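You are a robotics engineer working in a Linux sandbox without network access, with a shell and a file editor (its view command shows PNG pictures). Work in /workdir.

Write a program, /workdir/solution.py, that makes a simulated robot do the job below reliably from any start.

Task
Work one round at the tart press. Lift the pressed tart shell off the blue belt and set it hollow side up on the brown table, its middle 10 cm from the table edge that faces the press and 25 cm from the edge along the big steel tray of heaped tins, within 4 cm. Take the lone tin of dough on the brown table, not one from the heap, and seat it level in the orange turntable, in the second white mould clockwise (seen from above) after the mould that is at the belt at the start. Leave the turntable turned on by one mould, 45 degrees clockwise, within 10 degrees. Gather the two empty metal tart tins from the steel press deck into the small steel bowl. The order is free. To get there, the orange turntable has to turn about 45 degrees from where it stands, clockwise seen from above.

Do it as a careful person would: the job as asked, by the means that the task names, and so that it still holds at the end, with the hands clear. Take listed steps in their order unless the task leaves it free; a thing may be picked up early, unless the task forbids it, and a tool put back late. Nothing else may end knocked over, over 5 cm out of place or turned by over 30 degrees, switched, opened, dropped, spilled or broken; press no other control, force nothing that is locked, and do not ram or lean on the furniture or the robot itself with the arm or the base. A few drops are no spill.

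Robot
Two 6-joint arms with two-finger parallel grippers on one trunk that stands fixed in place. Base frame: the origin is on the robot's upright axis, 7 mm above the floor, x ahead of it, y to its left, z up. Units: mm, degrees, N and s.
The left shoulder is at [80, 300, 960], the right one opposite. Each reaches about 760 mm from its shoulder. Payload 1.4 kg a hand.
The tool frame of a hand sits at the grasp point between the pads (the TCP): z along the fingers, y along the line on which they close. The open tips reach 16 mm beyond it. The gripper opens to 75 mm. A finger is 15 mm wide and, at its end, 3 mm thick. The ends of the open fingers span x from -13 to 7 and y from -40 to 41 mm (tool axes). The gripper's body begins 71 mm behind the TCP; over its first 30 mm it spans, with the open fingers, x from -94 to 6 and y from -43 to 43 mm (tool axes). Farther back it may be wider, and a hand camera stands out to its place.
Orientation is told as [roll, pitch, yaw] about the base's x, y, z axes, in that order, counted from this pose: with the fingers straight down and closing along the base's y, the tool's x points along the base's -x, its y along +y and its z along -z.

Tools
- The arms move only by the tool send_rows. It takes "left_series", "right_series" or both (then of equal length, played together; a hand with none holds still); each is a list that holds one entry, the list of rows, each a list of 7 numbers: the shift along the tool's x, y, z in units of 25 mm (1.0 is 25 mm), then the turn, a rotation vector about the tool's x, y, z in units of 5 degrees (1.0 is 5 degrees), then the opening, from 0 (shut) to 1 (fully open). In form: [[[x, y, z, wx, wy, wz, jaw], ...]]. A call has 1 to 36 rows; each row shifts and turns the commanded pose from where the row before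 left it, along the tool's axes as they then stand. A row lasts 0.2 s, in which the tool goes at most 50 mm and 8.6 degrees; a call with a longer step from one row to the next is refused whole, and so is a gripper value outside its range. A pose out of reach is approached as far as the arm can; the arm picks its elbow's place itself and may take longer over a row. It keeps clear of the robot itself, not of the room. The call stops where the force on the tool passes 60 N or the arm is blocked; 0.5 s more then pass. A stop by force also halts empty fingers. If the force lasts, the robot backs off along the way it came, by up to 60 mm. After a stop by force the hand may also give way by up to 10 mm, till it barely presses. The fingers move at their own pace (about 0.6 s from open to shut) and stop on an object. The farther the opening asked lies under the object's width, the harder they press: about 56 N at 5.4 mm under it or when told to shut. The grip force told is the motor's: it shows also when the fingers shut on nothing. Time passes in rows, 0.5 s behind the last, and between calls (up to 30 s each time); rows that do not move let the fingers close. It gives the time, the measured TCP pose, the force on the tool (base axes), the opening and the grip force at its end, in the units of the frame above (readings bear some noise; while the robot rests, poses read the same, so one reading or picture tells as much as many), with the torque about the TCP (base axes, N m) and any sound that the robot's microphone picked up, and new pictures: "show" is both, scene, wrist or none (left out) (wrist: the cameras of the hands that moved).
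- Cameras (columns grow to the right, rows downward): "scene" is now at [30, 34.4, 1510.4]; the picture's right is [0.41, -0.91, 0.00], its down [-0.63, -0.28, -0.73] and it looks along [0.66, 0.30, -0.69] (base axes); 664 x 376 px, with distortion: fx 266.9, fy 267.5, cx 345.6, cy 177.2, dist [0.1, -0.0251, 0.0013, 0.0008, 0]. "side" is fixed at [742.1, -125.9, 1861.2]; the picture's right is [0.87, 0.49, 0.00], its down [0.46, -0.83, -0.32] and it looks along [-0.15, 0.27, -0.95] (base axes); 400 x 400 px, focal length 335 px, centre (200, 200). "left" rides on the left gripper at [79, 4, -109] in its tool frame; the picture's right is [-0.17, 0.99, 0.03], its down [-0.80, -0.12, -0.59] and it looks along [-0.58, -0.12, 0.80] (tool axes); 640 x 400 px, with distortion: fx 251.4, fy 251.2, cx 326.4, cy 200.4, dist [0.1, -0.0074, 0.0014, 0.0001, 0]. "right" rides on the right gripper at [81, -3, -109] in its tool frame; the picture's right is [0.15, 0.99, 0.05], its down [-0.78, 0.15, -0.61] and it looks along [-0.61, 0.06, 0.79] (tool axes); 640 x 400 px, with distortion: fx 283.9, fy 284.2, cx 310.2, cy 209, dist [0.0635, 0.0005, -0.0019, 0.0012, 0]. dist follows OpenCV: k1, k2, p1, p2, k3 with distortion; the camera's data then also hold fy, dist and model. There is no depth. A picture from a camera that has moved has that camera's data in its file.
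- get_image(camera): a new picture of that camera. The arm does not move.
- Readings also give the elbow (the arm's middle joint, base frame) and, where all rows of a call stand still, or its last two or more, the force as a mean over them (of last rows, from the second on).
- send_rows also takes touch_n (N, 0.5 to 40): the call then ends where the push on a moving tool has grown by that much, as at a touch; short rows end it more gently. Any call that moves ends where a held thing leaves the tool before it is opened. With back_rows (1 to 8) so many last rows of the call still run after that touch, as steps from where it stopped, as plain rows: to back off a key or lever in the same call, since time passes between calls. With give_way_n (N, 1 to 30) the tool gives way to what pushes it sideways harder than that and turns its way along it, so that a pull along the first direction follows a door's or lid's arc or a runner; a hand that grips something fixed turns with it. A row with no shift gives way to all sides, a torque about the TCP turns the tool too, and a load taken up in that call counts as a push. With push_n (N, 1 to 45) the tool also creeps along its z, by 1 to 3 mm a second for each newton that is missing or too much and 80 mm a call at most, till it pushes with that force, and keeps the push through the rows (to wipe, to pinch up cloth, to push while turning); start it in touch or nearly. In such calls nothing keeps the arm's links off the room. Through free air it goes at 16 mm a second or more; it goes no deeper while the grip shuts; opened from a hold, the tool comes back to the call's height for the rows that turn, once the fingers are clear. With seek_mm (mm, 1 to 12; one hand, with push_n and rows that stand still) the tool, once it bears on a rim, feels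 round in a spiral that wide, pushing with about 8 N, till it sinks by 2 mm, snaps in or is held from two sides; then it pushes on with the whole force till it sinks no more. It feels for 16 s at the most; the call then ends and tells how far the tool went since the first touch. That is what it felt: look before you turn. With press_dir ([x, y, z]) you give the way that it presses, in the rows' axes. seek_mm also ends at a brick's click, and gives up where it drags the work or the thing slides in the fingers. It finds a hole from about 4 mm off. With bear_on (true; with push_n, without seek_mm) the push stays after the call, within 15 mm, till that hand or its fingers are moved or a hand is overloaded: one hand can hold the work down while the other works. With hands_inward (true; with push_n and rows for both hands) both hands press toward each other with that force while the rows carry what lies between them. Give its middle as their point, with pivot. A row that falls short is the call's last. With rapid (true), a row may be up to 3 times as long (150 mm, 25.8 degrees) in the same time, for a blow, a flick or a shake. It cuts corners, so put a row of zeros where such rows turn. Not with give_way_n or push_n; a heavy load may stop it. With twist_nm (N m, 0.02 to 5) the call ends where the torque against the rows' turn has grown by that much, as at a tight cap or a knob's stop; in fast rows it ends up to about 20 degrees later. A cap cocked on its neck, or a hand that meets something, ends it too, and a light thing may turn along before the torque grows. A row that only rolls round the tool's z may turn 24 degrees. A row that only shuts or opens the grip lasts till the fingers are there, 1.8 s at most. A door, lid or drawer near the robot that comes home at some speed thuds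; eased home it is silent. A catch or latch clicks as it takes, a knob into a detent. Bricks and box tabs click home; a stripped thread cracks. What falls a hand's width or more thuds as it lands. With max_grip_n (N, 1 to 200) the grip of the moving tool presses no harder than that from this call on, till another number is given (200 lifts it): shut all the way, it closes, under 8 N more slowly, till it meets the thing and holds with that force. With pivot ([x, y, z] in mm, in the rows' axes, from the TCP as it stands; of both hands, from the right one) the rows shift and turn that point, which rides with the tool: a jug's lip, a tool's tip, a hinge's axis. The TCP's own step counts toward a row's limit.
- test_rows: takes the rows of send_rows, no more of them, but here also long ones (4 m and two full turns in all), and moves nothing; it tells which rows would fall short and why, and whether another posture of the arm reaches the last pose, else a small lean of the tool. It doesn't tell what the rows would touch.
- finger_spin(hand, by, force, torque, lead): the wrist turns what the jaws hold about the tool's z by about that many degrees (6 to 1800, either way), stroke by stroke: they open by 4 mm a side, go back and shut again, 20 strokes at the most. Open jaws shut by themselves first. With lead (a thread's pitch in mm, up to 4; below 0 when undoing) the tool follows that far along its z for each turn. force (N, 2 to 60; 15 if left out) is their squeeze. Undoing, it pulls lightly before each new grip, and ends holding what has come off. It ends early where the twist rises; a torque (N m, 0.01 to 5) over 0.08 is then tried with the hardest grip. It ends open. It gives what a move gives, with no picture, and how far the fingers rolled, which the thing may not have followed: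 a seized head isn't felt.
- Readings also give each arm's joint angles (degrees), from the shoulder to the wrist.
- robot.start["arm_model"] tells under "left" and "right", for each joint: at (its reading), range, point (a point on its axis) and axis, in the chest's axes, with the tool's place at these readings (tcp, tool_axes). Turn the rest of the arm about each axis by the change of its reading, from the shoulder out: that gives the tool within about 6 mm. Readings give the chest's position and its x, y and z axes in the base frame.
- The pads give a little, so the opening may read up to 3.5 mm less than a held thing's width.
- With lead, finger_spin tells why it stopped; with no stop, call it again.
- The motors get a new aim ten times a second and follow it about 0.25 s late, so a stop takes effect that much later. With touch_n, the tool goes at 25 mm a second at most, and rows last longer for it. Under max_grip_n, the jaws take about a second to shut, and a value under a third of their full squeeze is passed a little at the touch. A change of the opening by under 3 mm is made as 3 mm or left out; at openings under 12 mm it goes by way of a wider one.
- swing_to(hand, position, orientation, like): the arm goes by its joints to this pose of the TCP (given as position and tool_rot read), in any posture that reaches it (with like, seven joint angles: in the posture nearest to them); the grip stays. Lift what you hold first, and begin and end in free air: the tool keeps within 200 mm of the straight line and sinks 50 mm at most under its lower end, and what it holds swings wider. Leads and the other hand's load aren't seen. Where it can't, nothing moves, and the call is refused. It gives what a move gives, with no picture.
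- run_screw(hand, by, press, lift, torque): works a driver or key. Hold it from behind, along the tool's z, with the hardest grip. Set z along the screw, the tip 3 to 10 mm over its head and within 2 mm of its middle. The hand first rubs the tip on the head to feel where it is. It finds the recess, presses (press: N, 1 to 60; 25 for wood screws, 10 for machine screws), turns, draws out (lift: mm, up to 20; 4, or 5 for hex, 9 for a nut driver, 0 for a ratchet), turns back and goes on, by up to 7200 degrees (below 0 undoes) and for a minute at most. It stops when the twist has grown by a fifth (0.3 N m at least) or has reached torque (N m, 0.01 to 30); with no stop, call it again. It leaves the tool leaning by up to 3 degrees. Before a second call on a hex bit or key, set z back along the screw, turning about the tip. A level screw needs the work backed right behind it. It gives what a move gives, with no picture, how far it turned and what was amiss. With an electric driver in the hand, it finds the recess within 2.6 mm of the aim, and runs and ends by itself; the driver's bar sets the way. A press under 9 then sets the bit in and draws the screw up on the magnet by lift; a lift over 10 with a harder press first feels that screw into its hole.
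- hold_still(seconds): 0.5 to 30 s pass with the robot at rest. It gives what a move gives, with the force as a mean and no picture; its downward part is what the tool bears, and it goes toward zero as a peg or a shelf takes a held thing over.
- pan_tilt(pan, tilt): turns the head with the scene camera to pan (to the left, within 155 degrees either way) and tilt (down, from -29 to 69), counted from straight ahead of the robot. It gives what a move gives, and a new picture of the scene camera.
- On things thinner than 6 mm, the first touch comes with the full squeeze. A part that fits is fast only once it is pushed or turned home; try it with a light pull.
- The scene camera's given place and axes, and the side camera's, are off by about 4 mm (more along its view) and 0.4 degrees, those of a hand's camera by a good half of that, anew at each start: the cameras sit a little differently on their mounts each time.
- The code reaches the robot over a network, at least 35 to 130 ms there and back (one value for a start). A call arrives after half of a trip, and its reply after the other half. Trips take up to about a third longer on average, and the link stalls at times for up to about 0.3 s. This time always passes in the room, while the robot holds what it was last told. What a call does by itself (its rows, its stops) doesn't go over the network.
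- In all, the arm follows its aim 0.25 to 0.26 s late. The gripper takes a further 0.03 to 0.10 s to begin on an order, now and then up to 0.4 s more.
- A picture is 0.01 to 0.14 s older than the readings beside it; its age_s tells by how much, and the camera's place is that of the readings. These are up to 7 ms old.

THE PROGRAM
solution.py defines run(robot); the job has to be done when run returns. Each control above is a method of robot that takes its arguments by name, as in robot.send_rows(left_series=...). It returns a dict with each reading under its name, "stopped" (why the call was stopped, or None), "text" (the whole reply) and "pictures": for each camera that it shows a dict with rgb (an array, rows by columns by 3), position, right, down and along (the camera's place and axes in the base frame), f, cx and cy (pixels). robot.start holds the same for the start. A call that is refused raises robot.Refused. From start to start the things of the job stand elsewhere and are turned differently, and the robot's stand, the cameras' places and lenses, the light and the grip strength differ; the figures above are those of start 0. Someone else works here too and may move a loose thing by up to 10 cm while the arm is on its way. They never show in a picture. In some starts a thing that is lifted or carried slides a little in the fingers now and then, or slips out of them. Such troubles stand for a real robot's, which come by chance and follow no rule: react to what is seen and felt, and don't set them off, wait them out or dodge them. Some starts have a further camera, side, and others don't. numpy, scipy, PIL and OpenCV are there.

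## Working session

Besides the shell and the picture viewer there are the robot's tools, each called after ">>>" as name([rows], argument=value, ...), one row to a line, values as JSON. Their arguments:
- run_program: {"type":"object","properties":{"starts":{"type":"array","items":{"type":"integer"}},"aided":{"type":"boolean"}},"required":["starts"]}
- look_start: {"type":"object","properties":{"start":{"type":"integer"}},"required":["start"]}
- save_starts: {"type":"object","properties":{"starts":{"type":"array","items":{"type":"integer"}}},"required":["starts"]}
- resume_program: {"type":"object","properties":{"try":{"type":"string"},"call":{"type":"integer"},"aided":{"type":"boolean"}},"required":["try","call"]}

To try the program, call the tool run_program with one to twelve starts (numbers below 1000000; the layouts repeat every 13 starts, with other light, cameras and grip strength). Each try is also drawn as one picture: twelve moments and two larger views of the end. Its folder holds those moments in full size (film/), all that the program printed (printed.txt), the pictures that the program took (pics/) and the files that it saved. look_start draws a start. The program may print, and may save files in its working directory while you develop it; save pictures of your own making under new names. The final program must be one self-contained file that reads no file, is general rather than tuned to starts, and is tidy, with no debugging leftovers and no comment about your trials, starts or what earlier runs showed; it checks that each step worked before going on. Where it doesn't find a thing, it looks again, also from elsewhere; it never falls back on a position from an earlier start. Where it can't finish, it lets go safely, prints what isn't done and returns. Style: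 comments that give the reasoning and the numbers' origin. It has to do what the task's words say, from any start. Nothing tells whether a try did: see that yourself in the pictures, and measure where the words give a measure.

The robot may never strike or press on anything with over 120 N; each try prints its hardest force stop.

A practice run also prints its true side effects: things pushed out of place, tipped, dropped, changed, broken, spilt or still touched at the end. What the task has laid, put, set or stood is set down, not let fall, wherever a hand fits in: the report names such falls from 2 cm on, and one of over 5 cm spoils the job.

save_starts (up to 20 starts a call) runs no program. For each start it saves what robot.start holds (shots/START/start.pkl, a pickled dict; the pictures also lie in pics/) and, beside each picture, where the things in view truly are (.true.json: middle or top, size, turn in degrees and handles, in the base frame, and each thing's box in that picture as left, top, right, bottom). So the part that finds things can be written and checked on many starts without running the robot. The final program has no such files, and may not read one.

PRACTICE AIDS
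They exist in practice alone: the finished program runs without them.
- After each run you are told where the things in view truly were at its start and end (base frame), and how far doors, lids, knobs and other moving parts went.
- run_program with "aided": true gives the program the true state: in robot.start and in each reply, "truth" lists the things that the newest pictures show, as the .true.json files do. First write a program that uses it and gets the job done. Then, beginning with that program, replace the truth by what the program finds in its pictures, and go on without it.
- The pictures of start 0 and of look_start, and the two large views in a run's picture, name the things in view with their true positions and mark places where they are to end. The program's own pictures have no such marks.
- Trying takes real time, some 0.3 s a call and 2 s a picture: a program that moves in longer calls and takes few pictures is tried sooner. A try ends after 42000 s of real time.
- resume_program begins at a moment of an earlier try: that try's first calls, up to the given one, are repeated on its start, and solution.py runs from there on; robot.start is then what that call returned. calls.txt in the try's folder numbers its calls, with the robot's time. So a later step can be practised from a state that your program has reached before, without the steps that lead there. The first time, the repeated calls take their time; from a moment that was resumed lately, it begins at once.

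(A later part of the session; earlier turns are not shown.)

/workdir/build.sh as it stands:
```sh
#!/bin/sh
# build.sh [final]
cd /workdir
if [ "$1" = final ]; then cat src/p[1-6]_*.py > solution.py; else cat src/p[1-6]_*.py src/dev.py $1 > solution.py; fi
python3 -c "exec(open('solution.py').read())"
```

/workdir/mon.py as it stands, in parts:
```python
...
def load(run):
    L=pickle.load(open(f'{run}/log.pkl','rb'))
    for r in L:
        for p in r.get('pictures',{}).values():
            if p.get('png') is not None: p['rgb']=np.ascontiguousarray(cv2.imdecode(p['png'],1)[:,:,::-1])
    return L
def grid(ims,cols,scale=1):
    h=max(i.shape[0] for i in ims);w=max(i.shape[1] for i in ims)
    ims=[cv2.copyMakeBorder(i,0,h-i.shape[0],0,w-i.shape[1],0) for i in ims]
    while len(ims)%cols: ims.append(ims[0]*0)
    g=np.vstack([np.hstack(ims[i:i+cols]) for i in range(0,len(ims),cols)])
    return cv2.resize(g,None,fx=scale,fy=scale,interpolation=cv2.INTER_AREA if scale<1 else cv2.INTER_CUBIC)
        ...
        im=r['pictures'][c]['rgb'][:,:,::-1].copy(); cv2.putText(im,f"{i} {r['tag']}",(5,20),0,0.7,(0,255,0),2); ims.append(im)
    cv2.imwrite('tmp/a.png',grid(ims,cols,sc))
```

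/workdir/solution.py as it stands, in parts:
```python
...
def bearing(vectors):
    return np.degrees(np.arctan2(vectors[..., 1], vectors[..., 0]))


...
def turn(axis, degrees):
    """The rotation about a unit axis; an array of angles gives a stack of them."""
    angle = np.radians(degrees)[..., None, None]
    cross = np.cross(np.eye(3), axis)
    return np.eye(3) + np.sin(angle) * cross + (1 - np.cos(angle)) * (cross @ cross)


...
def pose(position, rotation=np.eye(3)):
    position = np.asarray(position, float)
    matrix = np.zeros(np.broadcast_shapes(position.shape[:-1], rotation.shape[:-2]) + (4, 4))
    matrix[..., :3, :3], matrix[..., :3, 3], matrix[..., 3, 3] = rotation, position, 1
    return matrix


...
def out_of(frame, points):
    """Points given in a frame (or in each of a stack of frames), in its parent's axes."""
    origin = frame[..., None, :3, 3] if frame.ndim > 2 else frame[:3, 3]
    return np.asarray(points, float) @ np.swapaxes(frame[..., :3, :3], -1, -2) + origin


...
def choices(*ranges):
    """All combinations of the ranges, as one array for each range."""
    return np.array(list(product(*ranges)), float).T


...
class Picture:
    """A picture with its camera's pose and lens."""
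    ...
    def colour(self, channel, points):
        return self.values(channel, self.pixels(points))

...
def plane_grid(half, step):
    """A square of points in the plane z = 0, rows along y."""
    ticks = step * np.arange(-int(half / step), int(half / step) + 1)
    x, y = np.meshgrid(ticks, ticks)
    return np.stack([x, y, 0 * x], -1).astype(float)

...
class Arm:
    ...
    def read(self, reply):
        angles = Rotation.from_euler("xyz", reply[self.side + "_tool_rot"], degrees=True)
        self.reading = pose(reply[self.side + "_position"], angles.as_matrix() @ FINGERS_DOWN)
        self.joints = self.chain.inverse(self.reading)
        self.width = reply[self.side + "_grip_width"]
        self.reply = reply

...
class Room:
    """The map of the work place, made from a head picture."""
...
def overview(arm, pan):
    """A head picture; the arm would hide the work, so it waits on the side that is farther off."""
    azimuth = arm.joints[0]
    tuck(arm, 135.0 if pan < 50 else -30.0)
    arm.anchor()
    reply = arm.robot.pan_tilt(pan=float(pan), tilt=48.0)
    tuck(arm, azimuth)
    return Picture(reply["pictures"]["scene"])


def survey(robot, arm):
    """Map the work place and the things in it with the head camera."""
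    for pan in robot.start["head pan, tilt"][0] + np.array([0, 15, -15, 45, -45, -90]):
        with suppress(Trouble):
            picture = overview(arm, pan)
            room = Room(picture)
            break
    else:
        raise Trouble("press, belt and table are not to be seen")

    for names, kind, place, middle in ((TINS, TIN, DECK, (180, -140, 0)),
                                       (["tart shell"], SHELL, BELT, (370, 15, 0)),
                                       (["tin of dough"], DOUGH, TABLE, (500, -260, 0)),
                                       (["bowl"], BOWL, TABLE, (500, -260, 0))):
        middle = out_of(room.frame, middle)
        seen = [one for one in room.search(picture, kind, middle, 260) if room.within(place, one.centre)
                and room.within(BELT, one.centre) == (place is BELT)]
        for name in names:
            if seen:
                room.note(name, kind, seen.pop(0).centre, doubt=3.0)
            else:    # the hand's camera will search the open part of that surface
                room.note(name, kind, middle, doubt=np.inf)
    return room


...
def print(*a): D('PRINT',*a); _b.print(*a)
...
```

>>> run_program(starts=[0,1,3,5,7,8], aided=true)

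```text
start 0: the program crashed; ended at 71 s after 38 calls; force stops 0; side effects: tin is still touched; picture: runs/009_start0/film.png
truly, at the start (base frame, mm): tart shell middle [767.0, 242.0, 859.0], turned -144.0 degrees; brown table top [718.0, -60.0, 793.0], turned -138.0 degrees; tin of dough middle [645.0, 74.0, 801.0], turned -23.0 degrees; front mould top [428.0, 435.0, 851.0], turned -138.0 degrees; orange turntable middle [523.0, 531.0, 834.0], turned to -0.0 degrees (shut 0.0, open 360.0); browned tart tin middle [484.0, 299.0, 800.0], turned 138.0 degrees; small steel bowl middle [590.0, -85.0, 824.0], turned -45.0 degrees; browned tart tin middle [600.0, 309.0, 800.0], turned -139.0 degrees; tin of dough middle [430.0, -332.0, 849.0], turned -56.0 degrees; tin of dough middle [381.0, -267.0, 841.0], turned -106.0 degrees; tin of dough middle [396.0, -274.0, 816.0], turned 4.0 degrees; tin of dough middle [358.0, -328.0, 826.0], turned 87.0 degrees; tin of dough middle [437.0, -345.0, 835.0], turned 85.0 degrees; tin of dough middle [439.0, -317.0, 820.0], turned 151.0 degrees; tin of dough middle [367.0, -318.0, 806.0], turned -145.0 degrees; tin of dough middle [441.0, -320.0, 806.0], turned -128.0 degrees
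truly, at the end (base frame, mm): tart shell middle [767.0, 242.0, 859.0], turned -144.0 degrees; brown table top [718.0, -60.0, 793.0], turned -138.0 degrees; tin of dough middle [697.0, 17.0, 823.0], turned -22.0 degrees; front mould top [428.0, 435.0, 851.0], turned -138.0 degrees; orange turntable middle [523.0, 531.0, 834.0], turned to -0.0 degrees (shut 0.0, open 360.0); browned tart tin middle [484.0, 299.0, 800.0], turned 138.0 degrees; small steel bowl middle [590.0, -85.0, 824.0], turned -45.0 degrees; browned tart tin middle [600.0, 309.0, 800.0], turned -139.0 degrees; tin of dough middle [430.0, -332.0, 849.0], turned -56.0 degrees; tin of dough middle [381.0, -267.0, 841.0], turned -106.0 degrees; tin of dough middle [396.0, -274.0, 816.0], turned 4.0 degrees; tin of dough middle [358.0, -328.0, 826.0], turned 87.0 degrees; tin of dough middle [437.0, -345.0, 835.0], turned 85.0 degrees; tin of dough middle [439.0, -317.0, 820.0], turned 151.0 degrees; tin of dough middle [367.0, -318.0, 806.0], turned -145.0 degrees; tin of dough middle [441.0, -320.0, 806.0], turned -128.0 degrees
truly, parts that move: orange turntable turns from 0 (shut) to 360 (open) degrees: -0 at the start, -0 to -0 on the way, -0 at the end
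Trouble: the tin of dough does not show where it was.
Traceback (most recent call last):
  File "solution.py", line 1359, in run
    try: _run(_Proxy(robot))
         ~~~~^^^^^^^^^^^^^^^
  File "solution.py", line 1331, in run
    undone = Round(arm, survey(robot, arm)).work()
  File "solution.py", line 1323, in work
    self.accomplish(*step)
    ~~~~~~~~~~~~~~~^^^^^^^
  File "solution.py", line 1302, in accomplish
    act()
    ~~~^^
  File "solution.py", line 1183, in seat_dough
    hand.take("tin of dough")
    ~~~~~~~~~^^^^^^^^^^^^^^^^
  File "solution.py", line 1024, in take
    self.look()
    ~~~~~~~~~^^
  File "solution.py", line 1376, in w
    n=len(_LOG); _H['n']=len(s.arm.calibration.sightings) if name=='look' else _H.get('n'); r=o(s,*a,**k); after(s,r,len(_LOG)-n,*a,**k); return r
                                                                                              ~^^^^^^^^^^
  File "solution.py", line 898, in look
    self.check_hold(picture)
    ~~~~~~~~~~~~~~~^^^^^^^^^
  File "solution.py", line 974, in check_hold
    for seen in picture.find(kind, rim[:3, 3], 18, SURE, rim[:3, 2], lean=10.0)[:1]:
                ~~~~~~~~~~~~^^^^^^^^^^^^^^^^^^^^^^^^^^^^^^^^^^^^^^^^^^^^^^^^^^^
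  File "solution.py", line 310, in find
    for rough in self.rings(kind, near, reach, normal, share):
                 ~~~~~~~~~~^^^^^^^^^^^^^^^^^^^^^^^^^^^^^^^^^^
  File "solution.py", line 262, in rings
    scores *= (length(grid) <= reach) / np.maximum(in_view, share * whole)
                                        ~~~~~~~~~~^^^^^^^^^^^^^^^^^^^^^^^^
ValueError: operands could not be broadcast together with shapes (95,95) (3,)

start 1: the program crashed; ended at 87 s after 48 calls; force stops 0; side effects: tin is still touched; picture: runs/009_start1/film.png
truly, at the start (base frame, mm): tart shell middle [743.0, 334.0, 869.0], turned -131.0 degrees; brown table top [712.0, 25.0, 804.0], turned -133.0 degrees; tin of dough middle [628.0, 155.0, 811.0], turned -166.0 degrees; front mould top [385.0, 496.0, 861.0], turned -133.0 degrees; orange turntable middle [472.0, 599.0, 844.0], turned to -0.0 degrees (shut 0.0, open 360.0); browned tart tin middle [439.0, 370.0, 810.0], turned -151.0 degrees; small steel bowl middle [596.0, -38.0, 834.0], turned 71.0 degrees; browned tart tin middle [576.0, 372.0, 810.0], turned -58.0 degrees; tin of dough middle [445.0, -268.0, 860.0], turned -52.0 degrees; tin of dough middle [373.0, -269.0, 836.0], turned 92.0 degrees; tin of dough middle [446.0, -341.0, 858.0], turned 70.0 degrees; tin of dough middle [454.0, -281.0, 845.0], turned 90.0 degrees; tin of dough middle [403.0, -353.0, 834.0], turned 61.0 degrees; tin of dough middle [406.0, -340.0, 816.0], turned 60.0 degrees; tin of dough middle [382.0, -259.0, 816.0], turned -140.0 degrees; tin of dough middle [330.0, -315.0, 831.0], turned 140.0 degrees
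truly, at the end (base frame, mm): tart shell middle [743.0, 334.0, 869.0], turned -131.0 degrees; brown table top [712.0, 25.0, 804.0], turned -133.0 degrees; tin of dough middle [604.0, 114.0, 829.0], turned -164.0 degrees; front mould top [385.0, 496.0, 861.0], turned -133.0 degrees; orange turntable middle [472.0, 599.0, 844.0], turned to -0.0 degrees (shut 0.0, open 360.0); browned tart tin middle [439.0, 370.0, 810.0], turned -151.0 degrees; small steel bowl middle [596.0, -38.0, 834.0], turned 71.0 degrees; browned tart tin middle [576.0, 372.0, 810.0], turned -58.0 degrees; tin of dough middle [445.0, -268.0, 860.0], turned -52.0 degrees; tin of dough middle [373.0, -269.0, 836.0], turned 92.0 degrees; tin of dough middle [446.0, -341.0, 858.0], turned 70.0 degrees; tin of dough middle [454.0, -281.0, 845.0], turned 90.0 degrees; tin of dough middle [403.0, -353.0, 834.0], turned 61.0 degrees; tin of dough middle [406.0, -340.0, 816.0], turned 60.0 degrees; tin of dough middle [382.0, -259.0, 816.0], turned -140.0 degrees; tin of dough middle [330.0, -315.0, 831.0], turned 140.0 degrees
truly, parts that move: orange turntable turns from 0 (shut) to 360 (open) degrees: -0 at the start, -0 to -0 on the way, -0 at the end
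Trouble: the tin of dough does not show where it was.
Trouble: the left arm stopped: stopped in row 6 (left hand): the held thing left the tool; the commanded pose is now the measured one.
Traceback (most recent call last):
  File "solution.py", line 1359, in run
    try: _run(_Proxy(robot))
         ~~~~^^^^^^^^^^^^^^^
  File "solution.py", line 1331, in run
    undone = Round(arm, survey(robot, arm)).work()
  File "solution.py", line 1323, in work
    self.accomplish(*step)
    ~~~~~~~~~~~~~~~^^^^^^^
  File "solution.py", line 1302, in accomplish
    act()
    ~~~^^
  File "solution.py", line 1183, in seat_dough
    hand.take("tin of dough")
    ~~~~~~~~~^^^^^^^^^^^^^^^^
  File "solution.py", line 1024, in take
    self.look()
    ~~~~~~~~~^^
  File "solution.py", line 1376, in w
    n=len(_LOG); _H['n']=len(s.arm.calibration.sightings) if name=='look' else _H.get('n'); r=o(s,*a,**k); after(s,r,len(_LOG)-n,*a,**k); return r
                                                                                              ~^^^^^^^^^^
  File "solution.py", line 898, in look
    self.check_hold(picture)
    ~~~~~~~~~~~~~~~^^^^^^^^^
  File "solution.py", line 974, in check_hold
    for seen in picture.find(kind, rim[:3, 3], 18, SURE, rim[:3, 2], lean=10.0)[:1]:
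                ~~~~~~~~~~~~^^^^^^^^^^^^^^^^^^^^^^^^^^^^^^^^^^^^^^^^^^^^^^^^^^^
  File "solution.py", line 310, in find
    for rough in self.rings(kind, near, reach, normal, share):
                 ~~~~~~~~~~^^^^^^^^^^^^^^^^^^^^^^^^^^^^^^^^^^
  File "solution.py", line 262, in rings
    scores *= (length(grid) <= reach) / np.maximum(in_view, share * whole)
                                        ~~~~~~~~~~^^^^^^^^^^^^^^^^^^^^^^^^
ValueError: operands could not be broadcast together with shapes (95,95) (3,)

start 3: the program crashed; ended at 66 s after 31 calls; force stops 0; side effects: tin is still touched; picture: runs/009_start3/film.png
truly, at the start (base frame, mm): tart shell middle [794.0, 237.0, 867.0], turned -134.0 degrees; brown table top [756.0, -68.0, 802.0], turned -134.0 degrees; tin of dough middle [647.0, 28.0, 809.0], turned 128.0 degrees; front mould top [433.0, 405.0, 859.0], turned -134.0 degrees; orange turntable middle [521.0, 508.0, 843.0], turned to -0.0 degrees (shut 0.0, open 360.0); browned tart tin middle [523.0, 266.0, 809.0], turned -134.0 degrees; small steel bowl middle [612.0, -118.0, 833.0], turned -15.0 degrees; browned tart tin middle [623.0, 279.0, 809.0], turned -59.0 degrees; tin of dough middle [434.0, -298.0, 850.0], turned -102.0 degrees; tin of dough middle [378.0, -322.0, 836.0], turned 52.0 degrees; tin of dough middle [405.0, -269.0, 830.0], turned -53.0 degrees; tin of dough middle [375.0, -289.0, 815.0], turned -172.0 degrees; tin of dough middle [449.0, -304.0, 825.0], turned 8.0 degrees; tin of dough middle [415.0, -360.0, 834.0], turned 91.0 degrees; tin of dough middle [424.0, -350.0, 815.0], turned -141.0 degrees; tin of dough middle [390.0, -222.0, 837.0], turned 177.0 degrees
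truly, at the end (base frame, mm): tart shell middle [794.0, 237.0, 867.0], turned -134.0 degrees; brown table top [756.0, -68.0, 802.0], turned -134.0 degrees; tin of dough middle [645.0, 29.0, 826.0], turned 128.0 degrees; front mould top [433.0, 405.0, 859.0], turned -134.0 degrees; orange turntable middle [521.0, 508.0, 843.0], turned to -0.0 degrees (shut 0.0, open 360.0); browned tart tin middle [523.0, 266.0, 809.0], turned -134.0 degrees; small steel bowl middle [612.0, -118.0, 833.0], turned -15.0 degrees; browned tart tin middle [623.0, 279.0, 809.0], turned -59.0 degrees; tin of dough middle [434.0, -298.0, 850.0], turned -102.0 degrees; tin of dough middle [378.0, -322.0, 836.0], turned 52.0 degrees; tin of dough middle [405.0, -269.0, 830.0], turned -53.0 degrees; tin of dough middle [375.0, -289.0, 815.0], turned -172.0 degrees; tin of dough middle [449.0, -304.0, 825.0], turned 8.0 degrees; tin of dough middle [415.0, -360.0, 834.0], turned 91.0 degrees; tin of dough middle [424.0, -350.0, 815.0], turned -141.0 degrees; tin of dough middle [390.0, -222.0, 837.0], turned 177.0 degrees
truly, parts that move: orange turntable turns from 0 (shut) to 360 (open) degrees: -0 at the start, -0 to -0 on the way, -0 at the end
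Traceback (most recent call last):
  File "solution.py", line 1359, in run
    try: _run(_Proxy(robot))
         ~~~~^^^^^^^^^^^^^^^
  File "solution.py", line 1331, in run
    undone = Round(arm, survey(robot, arm)).work()
  File "solution.py", line 1323, in work
    self.accomplish(*step)
    ~~~~~~~~~~~~~~~^^^^^^^
  File "solution.py", line 1302, in accomplish
    act()
    ~~~^^
  File "solution.py", line 1183, in seat_dough
    hand.take("tin of dough")
    ~~~~~~~~~^^^^^^^^^^^^^^^^
  File "solution.py", line 1024, in take
    self.look()
    ~~~~~~~~~^^
  File "solution.py", line 1376, in w
    n=len(_LOG); _H['n']=len(s.arm.calibration.sightings) if name=='look' else _H.get('n'); r=o(s,*a,**k); after(s,r,len(_LOG)-n,*a,**k); return r
                                                                                              ~^^^^^^^^^^
  File "solution.py", line 898, in look
    self.check_hold(picture)
    ~~~~~~~~~~~~~~~^^^^^^^^^
  File "solution.py", line 974, in check_hold
    for seen in picture.find(kind, rim[:3, 3], 18, SURE, rim[:3, 2], lean=10.0)[:1]:
                ~~~~~~~~~~~~^^^^^^^^^^^^^^^^^^^^^^^^^^^^^^^^^^^^^^^^^^^^^^^^^^^
  File "solution.py", line 310, in find
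    for rough in self.rings(kind, near, reach, normal, share):
                 ~~~~~~~~~~^^^^^^^^^^^^^^^^^^^^^^^^^^^^^^^^^^
  File "solution.py", line 262, in rings
    scores *= (length(grid) <= reach) / np.maximum(in_view, share * whole)
                                        ~~~~~~~~~~^^^^^^^^^^^^^^^^^^^^^^^^
ValueError: operands could not be broadcast together with shapes (95,95) (3,)

start 5: the program ran to its end; ended at 54 s after 20 calls; force stops 0; side effects: none; picture: runs/009_start5/film.png
truly, at the start (base frame, mm): tart shell middle [429.0, 750.0, 860.0], turned -89.0 degrees; brown table top [604.0, 506.0, 795.0], turned -91.0 degrees; tin of dough middle [473.0, 530.0, 803.0], turned 53.0 degrees; front mould top [45.0, 631.0, 853.0], turned -91.0 degrees; orange turntable middle [40.0, 766.0, 836.0], turned to -0.0 degrees (shut 0.0, open 360.0); browned tart tin middle [191.0, 576.0, 802.0], turned 96.0 degrees; small steel bowl middle [536.0, 401.0, 826.0], turned -111.0 degrees; browned tart tin middle [274.0, 674.0, 802.0], turned -33.0 degrees; dough crumb middle [109.0, 615.0, 835.0], turned -91.0 degrees; second ejector pin middle [139.0, 674.0, 841.0], slid to -0.0 (shut 0.0, open 14.0); third ejector pin middle [45.0, 631.0, 841.0], slid to -0.0 (shut 0.0, open 14.0); first ejector pin middle [174.0, 771.0, 841.0], slid to -0.0 (shut 0.0, open 14.0); fourth ejector pin middle [-52.0, 667.0, 841.0], slid to -0.0 (shut 0.0, open 14.0); sweep arm middle [142.0, 859.0, 888.0], slid to 0.0 (shut 0.0, open 130.0); eighth ejector pin middle [131.0, 865.0, 841.0], slid to -0.0 (shut 0.0, open 14.0); slotted guard door middle [33.0, 836.0, 995.0], turned to 0.0 degrees (shut 0.0, open 110.0)
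truly, at the end (base frame, mm): tart shell middle [429.0, 750.0, 860.0], turned -89.0 degrees; brown table top [604.0, 506.0, 795.0], turned -91.0 degrees; tin of dough middle [473.0, 530.0, 803.0], turned 53.0 degrees; front mould top [45.0, 631.0, 853.0], turned -91.0 degrees; orange turntable middle [40.0, 766.0, 836.0], turned to -0.0 degrees (shut 0.0, open 360.0); browned tart tin middle [191.0, 576.0, 802.0], turned 96.0 degrees; small steel bowl middle [536.0, 401.0, 826.0], turned -111.0 degrees; browned tart tin middle [274.0, 674.0, 802.0], turned -33.0 degrees; dough crumb middle [109.0, 615.0, 835.0], turned -91.0 degrees; second ejector pin middle [139.0, 674.0, 841.0], slid to -0.0 (shut 0.0, open 14.0); third ejector pin middle [45.0, 631.0, 841.0], slid to -0.0 (shut 0.0, open 14.0); tin of dough middle [399.0, 4.0, 794.0], turned 52.0 degrees; tin of dough middle [481.0, 2.0, 793.0], turned 47.0 degrees; tin of dough middle [409.0, 9.0, 779.0], turned -100.0 degrees; first ejector pin middle [174.0, 771.0, 841.0], slid to -0.0 (shut 0.0, open 14.0); tin of dough middle [409.0, 10.0, 765.0], turned 4.0 degrees
truly, parts that move: orange turntable turns from 0 (shut) to 360 (open) degrees: -0 at the start, -0 to -0 on the way, -0 at the end; second ejector pin slides from 0 (shut) to 14 (open) mm: -0 at the start, -0 to -0 on the way, -0 at the end; third ejector pin slides from 0 (shut) to 14 (open) mm: -0 at the start, -0 to -0 on the way, -0 at the end; first ejector pin slides from 0 (shut) to 14 (open) mm: -0 at the start, -0 to -0 on the way, -0 at the end; fourth ejector pin slides from 0 (shut) to 14 (open) mm: -0 at the start, -0 to -0 on the way, -0 at the end; sweep arm slides from 0 (shut) to 130 (open) mm: 0 at the start, 0 to 0 on the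 way, 0 at the end; eighth ejector pin slides from 0 (shut) to 14 (open) mm: -0 at the start, -0 to -0 on the way, -0 at the end; slotted guard door turns from 0 (shut) to 110 (open) degrees: 0 at the start, 0 to 0 on the way, 0 at the end
Not done: the whole round, since press, belt and table are not to be seen.

start 7: the program ran to its end; ended at 63 s after 20 calls; force stops 0; side effects: none; picture: runs/009_start7/film.png
truly, at the start (base frame, mm): tart shell middle [806.0, 235.0, 857.0], turned -135.0 degrees; brown table top [763.0, -74.0, 792.0], turned -135.0 degrees; tin of dough middle [692.0, 67.0, 799.0], turned -58.0 degrees; front mould top [450.0, 405.0, 849.0], turned -135.0 degrees; orange turntable middle [540.0, 506.0, 833.0], turned to -0.0 degrees (shut 0.0, open 360.0); browned tart tin middle [537.0, 265.0, 799.0], turned -135.0 degrees; small steel bowl middle [681.0, -99.0, 822.0], turned -53.0 degrees; browned tart tin middle [637.0, 276.0, 799.0], turned -60.0 degrees; tin of dough middle [437.0, -298.0, 840.0], turned -104.0 degrees; tin of dough middle [381.0, -321.0, 825.0], turned 50.0 degrees; tin of dough middle [409.0, -269.0, 819.0], turned -54.0 degrees; tin of dough middle [378.0, -287.0, 804.0], turned -173.0 degrees; tin of dough middle [417.0, -360.0, 824.0], turned 90.0 degrees; tin of dough middle [452.0, -304.0, 815.0], turned 7.0 degrees; tin of dough middle [396.0, -221.0, 827.0], turned 174.0 degrees; tin of dough middle [330.0, -294.0, 809.0], turned 120.0 degrees
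truly, at the end (base frame, mm): tart shell middle [806.0, 235.0, 857.0], turned -135.0 degrees; brown table top [763.0, -74.0, 792.0], turned -135.0 degrees; tin of dough middle [692.0, 67.0, 799.0], turned -58.0 degrees; front mould top [450.0, 405.0, 849.0], turned -135.0 degrees; orange turntable middle [540.0, 506.0, 833.0], turned to -0.0 degrees (shut 0.0, open 360.0); browned tart tin middle [537.0, 265.0, 799.0], turned -135.0 degrees; small steel bowl middle [681.0, -99.0, 822.0], turned -53.0 degrees; browned tart tin middle [637.0, 276.0, 799.0], turned -60.0 degrees; tin of dough middle [437.0, -298.0, 840.0], turned -104.0 degrees; tin of dough middle [381.0, -321.0, 825.0], turned 50.0 degrees; tin of dough middle [409.0, -269.0, 819.0], turned -54.0 degrees; tin of dough middle [378.0, -287.0, 804.0], turned -173.0 degrees; tin of dough middle [417.0, -360.0, 824.0], turned 90.0 degrees; tin of dough middle [452.0, -304.0, 815.0], turned 7.0 degrees; tin of dough middle [396.0, -221.0, 827.0], turned 174.0 degrees; tin of dough middle [330.0, -294.0, 809.0], turned 120.0 degrees
truly, parts that move: orange turntable turns from 0 (shut) to 360 (open) degrees: -0 at the start, -0 to -0 on the way, -0 at the end
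Not done: the whole round, since press, belt and table are not to be seen.

start 8: the program crashed; ended at 52 s after 28 calls; force stops 0; side effects: tin is still touched; picture: runs/009_start8/film.png
truly, at the start (base frame, mm): tart shell middle [816.0, 228.0, 875.0], turned -146.0 degrees; brown table top [753.0, -81.0, 810.0], turned -139.0 degrees; tin of dough middle [679.0, 54.0, 817.0], turned -83.0 degrees; front mould top [475.0, 420.0, 867.0], turned -139.0 degrees; orange turntable middle [572.0, 514.0, 850.0], turned to -0.0 degrees (shut 0.0, open 360.0); browned tart tin middle [552.0, 273.0, 816.0], turned -139.0 degrees; small steel bowl middle [659.0, -163.0, 840.0], turned 148.0 degrees; browned tart tin middle [653.0, 277.0, 816.0], turned -64.0 degrees; tin of dough middle [354.0, -299.0, 843.0], turned 46.0 degrees; tin of dough middle [305.0, -268.0, 827.0], turned 116.0 degrees; tin of dough middle [282.0, -249.0, 833.0], turned -76.0 degrees; tin of dough middle [294.0, -324.0, 808.0], turned -1.0 degrees; tin of dough middle [353.0, -266.0, 822.0], turned -177.0 degrees; tin of dough middle [340.0, -381.0, 837.0], turned 134.0 degrees; tin of dough middle [387.0, -341.0, 842.0], turned 86.0 degrees; tin of dough middle [340.0, -382.0, 822.0], turned -138.0 degrees
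truly, at the end (base frame, mm): tart shell middle [816.0, 228.0, 875.0], turned -146.0 degrees; brown table top [753.0, -81.0, 810.0], turned -139.0 degrees; tin of dough middle [675.0, 56.0, 831.0], turned -83.0 degrees; front mould top [475.0, 420.0, 867.0], turned -139.0 degrees; orange turntable middle [572.0, 514.0, 850.0], turned to -0.0 degrees (shut 0.0, open 360.0); browned tart tin middle [552.0, 273.0, 816.0], turned -139.0 degrees; small steel bowl middle [659.0, -163.0, 840.0], turned 148.0 degrees; browned tart tin middle [653.0, 277.0, 816.0], turned -64.0 degrees; tin of dough middle [354.0, -299.0, 843.0], turned 46.0 degrees; tin of dough middle [305.0, -268.0, 827.0], turned 116.0 degrees; tin of dough middle [282.0, -249.0, 833.0], turned -76.0 degrees; tin of dough middle [294.0, -324.0, 808.0], turned -1.0 degrees; tin of dough middle [353.0, -266.0, 822.0], turned -177.0 degrees; tin of dough middle [300.0, -322.0, 793.0], turned 65.0 degrees; tin of dough middle [340.0, -381.0, 837.0], turned 134.0 degrees; tin of dough middle [387.0, -341.0, 842.0], turned 86.0 degrees
truly, parts that move: orange turntable turns from 0 (shut) to 360 (open) degrees: -0 at the start, -0 to -0 on the way, -0 at the end
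Traceback (most recent call last):
  File "solution.py", line 1359, in run
    try: _run(_Proxy(robot))
         ~~~~^^^^^^^^^^^^^^^
  File "solution.py", line 1331, in run
    undone = Round(arm, survey(robot, arm)).work()
  File "solution.py", line 1323, in work
    self.accomplish(*step)
    ~~~~~~~~~~~~~~~^^^^^^^
  File "solution.py", line 1302, in accomplish
    act()
    ~~~^^
  File "solution.py", line 1183, in seat_dough
    hand.take("tin of dough")
    ~~~~~~~~~^^^^^^^^^^^^^^^^
  File "solution.py", line 1024, in take
    self.look()
    ~~~~~~~~~^^
  File "solution.py", line 1376, in w
    n=len(_LOG); _H['n']=len(s.arm.calibration.sightings) if name=='look' else _H.get('n'); r=o(s,*a,**k); after(s,r,len(_LOG)-n,*a,**k); return r
                                                                                              ~^^^^^^^^^^
  File "solution.py", line 898, in look
    self.check_hold(picture)
    ~~~~~~~~~~~~~~~^^^^^^^^^
  File "solution.py", line 974, in check_hold
    for seen in picture.find(kind, rim[:3, 3], 18, SURE, rim[:3, 2], lean=10.0)[:1]:
                ~~~~~~~~~~~~^^^^^^^^^^^^^^^^^^^^^^^^^^^^^^^^^^^^^^^^^^^^^^^^^^^
  File "solution.py", line 310, in find
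    for rough in self.rings(kind, near, reach, normal, share):
                 ~~~~~~~~~~^^^^^^^^^^^^^^^^^^^^^^^^^^^^^^^^^^
  File "solution.py", line 262, in rings
    scores *= (length(grid) <= reach) / np.maximum(in_view, share * whole)
                                        ~~~~~~~~~~^^^^^^^^^^^^^^^^^^^^^^^^
ValueError: operands could not be broadcast together with shapes (95,95) (3,)
```

```bash
cd /workdir && sed -i 's/18, SURE, rim\[:3, 2\], lean=10.0/18, normal=rim[:3, 2], lean=10.0/' src/p5_hand.py && ./build.sh && cat > t20.py <<'E'
import mon,sys,cv2
exec(open('solution.py').read())
ims=[]
for rn in sys.argv[1:]:
    for i,r in enumerate(mon.load(rn)):
        if r.get('call')=='pan_tilt':
            p=Picture(r['pictures']['scene'])
            try: room=Room(p); t=f'ok {room.axis}'
            except Trouble as e: t=str(e)
            print(rn,i,r['head pan, tilt'],t)
            im=r['pictures']['scene']['rgb'][:,:,::-1].copy(); cv2.putText(im,f'{rn[-7:]} {i} {t}',(5,20),0,.6,(0,255,0),2); ims.append(im)
cv2.imwrite('tmp/a.png',mon.grid([ims[k] for k in (0,1,6,7) if k<len(ims)],2,1.1))
E
python3 t20.py runs/009_start5 runs/009_start7
```

```text
runs/009_start5 3 [51.1, 48.1] the belt is not in view
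runs/009_start5 6 [66.0, 48.1] the belt is not in view
runs/009_start5 9 [36.0, 48.1] the turntable is not in view
runs/009_start5 12 [96.0, 48.1] the belt is not in view
runs/009_start5 15 [6.1, 48.1] the turntable is not in view
runs/009_start5 18 [-38.9, 48.1] the turntable is not in view
runs/009_start7 3 [21.8, 48.1] the belt is not in view
runs/009_start7 6 [36.7, 48.1] the belt is not in view
runs/009_start7 9 [6.9, 48.1] the belt is not in view
runs/009_start7 12 [66.9, 48.1] the turntable is not in view
runs/009_start7 15 [-23.3, 48.1] the moulds seen do not form the turntable's circle
runs/009_start7 18 [-68.1, 48.1] the turntable is not in view
```

View /workdir/tmp/a.png

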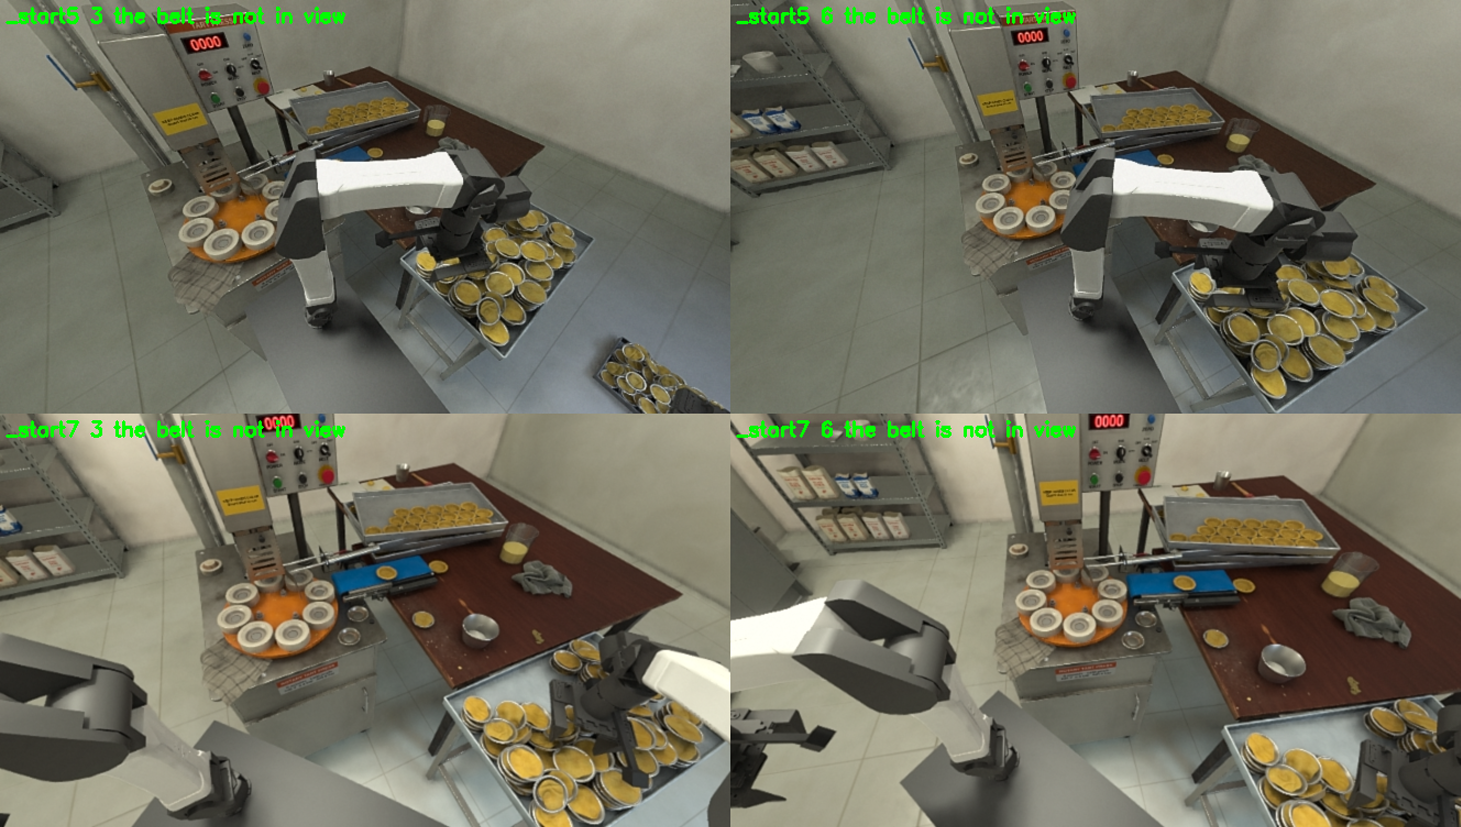

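```bash
cd /workdir && cat > t21.py <<'E'
import mon,sys,cv2,pickle,json,glob
exec(open('solution.py').read())
np.set_printoptions(precision=2)
for k in [0,1,2,3,4,5,6,7,8,9,10,14,15,16,18,19]:
    s=pickle.load(open(f'shots/{k}/start.pkl','rb')); th=[]
    for f in glob.glob(f'shots/{k}/**/*.true.json',recursive=True):
        j=json.load(open(f)); th+= j if isinstance(j,list) else j['things']
    g=lambda n:[np.array(t.get('centre',t.get('top'))) for t in th if t['name']==n]
    T=g('orange turntable')[0]; tb=g('brown table')[0]; fr=pose([T[0],T[1],tb[2]],turn(Z,bearing(tb-T)+23.95))
    p=Picture(s['pictures']['scene'])
    belt=out_of(fr,choices(range(220,520,10),range(-30,60,10),[58]).T); org=out_of(fr,plane_grid(55,5).reshape(-1,3)+39*Z)
    c=lambda pts,ch:p.colour(ch,pts)
    print(k,'belt yel',np.percentile(c(belt,'yellowness'),[10,50]),'red',np.percentile(c(belt,'redness'),[10,50]),'org red',np.percentile(c(org,'redness'),[50,90]),'yel',np.percentile(c(org,'yellowness'),[50,90]),'median',np.array([np.median(p.channels[n]) for n in('redness','yellowness','grey')]))
E
python3 t21.py
```

```text
0 belt yel [-0.62 -0.57] red [-1.24 -0.87] org red [0.04 0.48] yel [-0.    1.42] median [0.02 0.   4.8 ]
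1 belt yel [-0.56 -0.01] red [-0.9   0.06] org red [0.08 0.1 ] yel [-0.01  0.02] median [0.07 0.02 4.76]
2 belt yel [-0.49 -0.47] red [-1.27 -0.93] org red [0.51 0.52] yel [1.19 1.39] median [0.1  0.07 4.82]
3 belt yel [-0.45 -0.42] red [-1.41 -1.03] org red [0.52 0.53] yel [0.97 1.09] median [0.02 0.07 4.75]
4 belt yel [-0.53 -0.43] red [-1.29 -0.76] org red [-0.03  0.35] yel [0.04 0.9 ] median [-0.07  0.05  4.59]
5 belt yel [-0.38  0.04] red [-1.12 -0.13] org red [0.47 0.48] yel [1.14 1.28] median [-0.02  0.11  4.77]
6 belt yel [-0.4  -0.18] red [-1.4  -0.44] org red [0.   0.12] yel [0.06 0.22] median [-0.    0.09  4.78]
7 belt yel [-0.39 -0.37] red [-1.96 -1.45] org red [0.54 0.55] yel [1.03 1.14] median [0.02 0.14 4.89]
8 belt yel [-0.55 -0.52] red [-1.45 -1.07] org red [0.07 0.46] yel [0.04 1.02] median [0.02 0.04 4.72]
9 belt yel [-0.51 -0.  ] red [-1.3   0.03] org red [0.04 0.06] yel [0.02 0.05] median [0.04 0.06 4.7 ]
10 belt yel [-0.59 -0.55] red [-1.55 -1.18] org red [0.48 0.54] yel [1.13 1.8 ] median [-0.04 -0.01  4.72]
14 belt yel [-0.55 -0.03] red [-1.18  0.02] org red [0.03 0.05] yel [-0.05 -0.01] median [0.03 0.01 4.77]
15 belt yel [-0.58 -0.54] red [-1.49 -0.98] org red [0.51 0.53] yel [1.23 1.45] median [0.1  0.08 4.67]
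16 belt yel [-0.47 -0.43] red [-1.1  -0.85] org red [0.41 0.43] yel [1.44 1.71] median [0.04 0.09 4.59]
18 belt yel [-0.52 -0.02] red [-1.02 -0.04] org red [0.44 0.45] yel [0.91 1.01] median [-0.04  0.04  4.81]
19 belt yel [-0.4  -0.22] red [-1.23 -0.45] org red [-0.05 -0.03] yel [0.01 0.02] median [-0.05  0.04  4.78]
```

```bash
cd /workdir && for k in 0 1 8; do echo == $k; sed -n '7,$p' runs/009_start$k/dbg.txt | cut -c1-200; done
```

```text
== 0
[16] cal [-0.  -0.2  0.1  1.9  1.2  4.7  1.4  6.8 -2.5 -3.6] mount [-0.1  1.5  2.1] axis [522.5 536.1 793.2] {'first empty tin': ([145.0, -186.0], 3.0), 'second empty tin': ([216.0, -93.0], 3.0), 'tar
[18]  look shell[2.4_1.8_-2._] dough[-1.3_-1.2_5.3]
[18]  spot tin of dough 15 [ 419.9 -216.8   13.9] s 0.94 lean 4 el 68 true-est [ 0.2 -5.6 -0.1] tilt 0
[18] grip tin of dough at [ 413.5 -220.    18.7] pitch 51 swing 0 roll -5 elbow 44
[20]  look 
[20]  spot tin of dough 15 NONE true-est [ 51.2 -70.6   0.7] tilt 0
[20] PRINT Trouble: the tin of dough does not show where it was.
[24]  look 
[24]  spot tin of dough 15 NONE true-est [ 51.2 -70.6   0.7] tilt 0
[24]  spot tin of dough 130 [ 503.2 -220.6   13.6] s 0.95 lean 1 el 50 true-est [-2.  -6.5  0.1] tilt 0
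[24] grip tin of dough at [ 495.5 -223.9   16.8] pitch 37 swing 0 roll -5 elbow 30
[26]  look 
[26]  spot tin of dough 15 [ 500.7 -218.6   14.7] s 0.92 lean 1 el 22 true-est [-1.8 -9.6 -1. ] tilt 0
[31]   settle 4 [-1.   1.  -4.2] F [ 2.3 -1.7 -0.1]
[32]  look 
[32]  spot tin of dough 15 [ 505.6 -214.6   14.8] s 0.76 lean 1 el 6 true-est [-8.1 -8.7 -1.1] tilt 0
[35]   settle 2 [ 0.8 -1.  -0.1] F [ 6.3 -3.5 -0.8]
[36]   jaws (0, 10) 69.00 13.20
== 1
[16] cal [ 0.5 -0.7  0.1 -1.3 -0.7 -0.3  1.3 -6.7 -2.8 -4.5] mount [-0.5 -0.1  3.6] axis [471.  595.5 801.1] {'first empty tin': ([133.0, -190.0], 3.0), 'second empty tin': ([231.0, -95.0], 3.0), 'tar
[18]  look dough[-2.8_0.8_4.6]
[18]  spot tin of dough 15 [ 416.5 -215.    13.8] s 0.94 lean 5 el 65 true-est [2.8 2.2 2. ] tilt 0
[18] grip tin of dough at [ 410.7 -218.2   19.5] pitch 57 swing 0 roll 1 elbow 44
[20]  look dough[3.2_-1.3_-1.5]
[20]  spot tin of dough 15 [ 418.7 -214.3   12.3] s 0.93 lean 3 el 34 true-est [0.7 3.1 3.5] tilt 0
[22]   settle 1 [ 0.3  0.5 -0.8] F [1.3 0.3 0.8]
[23]  look 
[23]  spot tin of dough 15 NONE true-est [-19.3 -51.9   2.8] tilt 0
[23] PRINT Trouble: the tin of dough does not show where it was.
[27]  look 
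[27]  spot tin of dough 15 NONE true-est [-19.3 -50.9   2.8] tilt 0
[27]  spot tin of dough 130 [ 439.5 -269.7   13.8] s 0.93 lean 1 el 56 true-est [3.7 3.7 2. ] tilt 0
[27] grip tin of dough at [ 433.5 -272.3   19.5] pitch 57 swing 0 roll 1 elbow 46
[29]  look dough[4.8_2.2_-0.6]
[29]  spot tin of dough 15 [ 441.1 -265.    12.6] s 0.93 lean 3 el 32 true-est [-0.6  1.3  3.2] tilt 0
[30]   settle 0 [ 0.7 -0.1  0.3] F [-5.3  1.5  1.3]
[31]  look 
[31]  spot tin of dough 15 [ 441.9 -264.4   12.3] s 0.92 lean 3 el 23 true-est [-1.7  1.5  3.5] tilt 0
[32]   settle 0 [-0.  -0.6 -0.2] F [-12.6   5.6  -0.2]
[33]   jaws (0, 10) 68.70 13.40
[34]    TEXT ccomplish/seat_dough/take/lift_off/slide ['stopped in row 6 (left hand): the held thing left the tool; the commanded pose is now the measured one']
[34] PRINT Trouble: the left arm stopped: stopped in row 6 (left hand): the held thing left the tool; the commanded pose is now the measured one.
[35]   jaws (57.2,) 57.10 0.00
[40]  look 
[40]  spot tin of dough 15 [ 429.9 -262.    13.7] s 0.93 lean 1 el 67 true-est [4.4 3.5 2.1] tilt 0
[40] grip tin of dough at [ 424.1 -264.6   19.7] pitch 59 swing 0 roll 1 elbow 44
[42]  look dough[4.3_2._-1._]
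[42]  spot tin of dough 15 [ 430.8 -258.    12.6] s 0.93 lean 3 el 35 true-est [0.9 1.2 3.2] tilt 0
[43]   settle 0 [-0.3  0.1  0.8] F [-5.9  0.9  1.4]
[44]  look dough[2.3_-0.1_-0.8]
[44]  spot tin of dough 15 [ 432.1 -256.7   12.5] s 0.92 lean 3 el 25 true-est [-0.9  1.1  3.3] tilt 0
[45]   settle 0 [-0.4 -0.5  1. ] F [-1.2 -0.7  0.2]
[46]   jaws (0, 10) 68.70 13.40
== 8
[16] cal [ 0.1 -0.6  0.1 -0.5  0.3 -1.4  1.4 -1.5 -4.3 -7.9] mount [-1.6  0.8  1.1] axis [573.7 510.8 803.5] {'first empty tin': ([168.0, -173.0], 3.0), 'second empty tin': ([180.0, -140.0], inf), 'ta
[18]  look shell[3.7_1.3_-2.2] dough[-5.5_0.1_7.8]
[18]  spot tin of dough 15 [ 416.6 -219.4   14.6] s 0.93 lean 1 el 60 true-est [-3.3  1.4  4.9] tilt 0
[18] grip tin of dough at [ 409.2 -223.2   16.8] pitch 37 swing 0 roll 2 elbow 45
[20]  look 
[20]  spot tin of dough 15 [ 418.  -218.8   15. ] s 0.90 lean 1 el 22 true-est [-4.7  2.   4.5] tilt 0
[23]   settle 2 [-0.1 -0.  -0.5] F [-3.5  1.6 -0.2]
[24]  look 
[24]  spot tin of dough 15 [ 420.8 -217.2   15.4] s 0.73 lean 0 el 8 true-est [-7.7  3.1  4.1] tilt 0
[25]   settle 0 [-0.5  0.1  1.3] F [-14.4   6.4   2.3]
[26]   jaws (0, 10) 68.90 13.60
```

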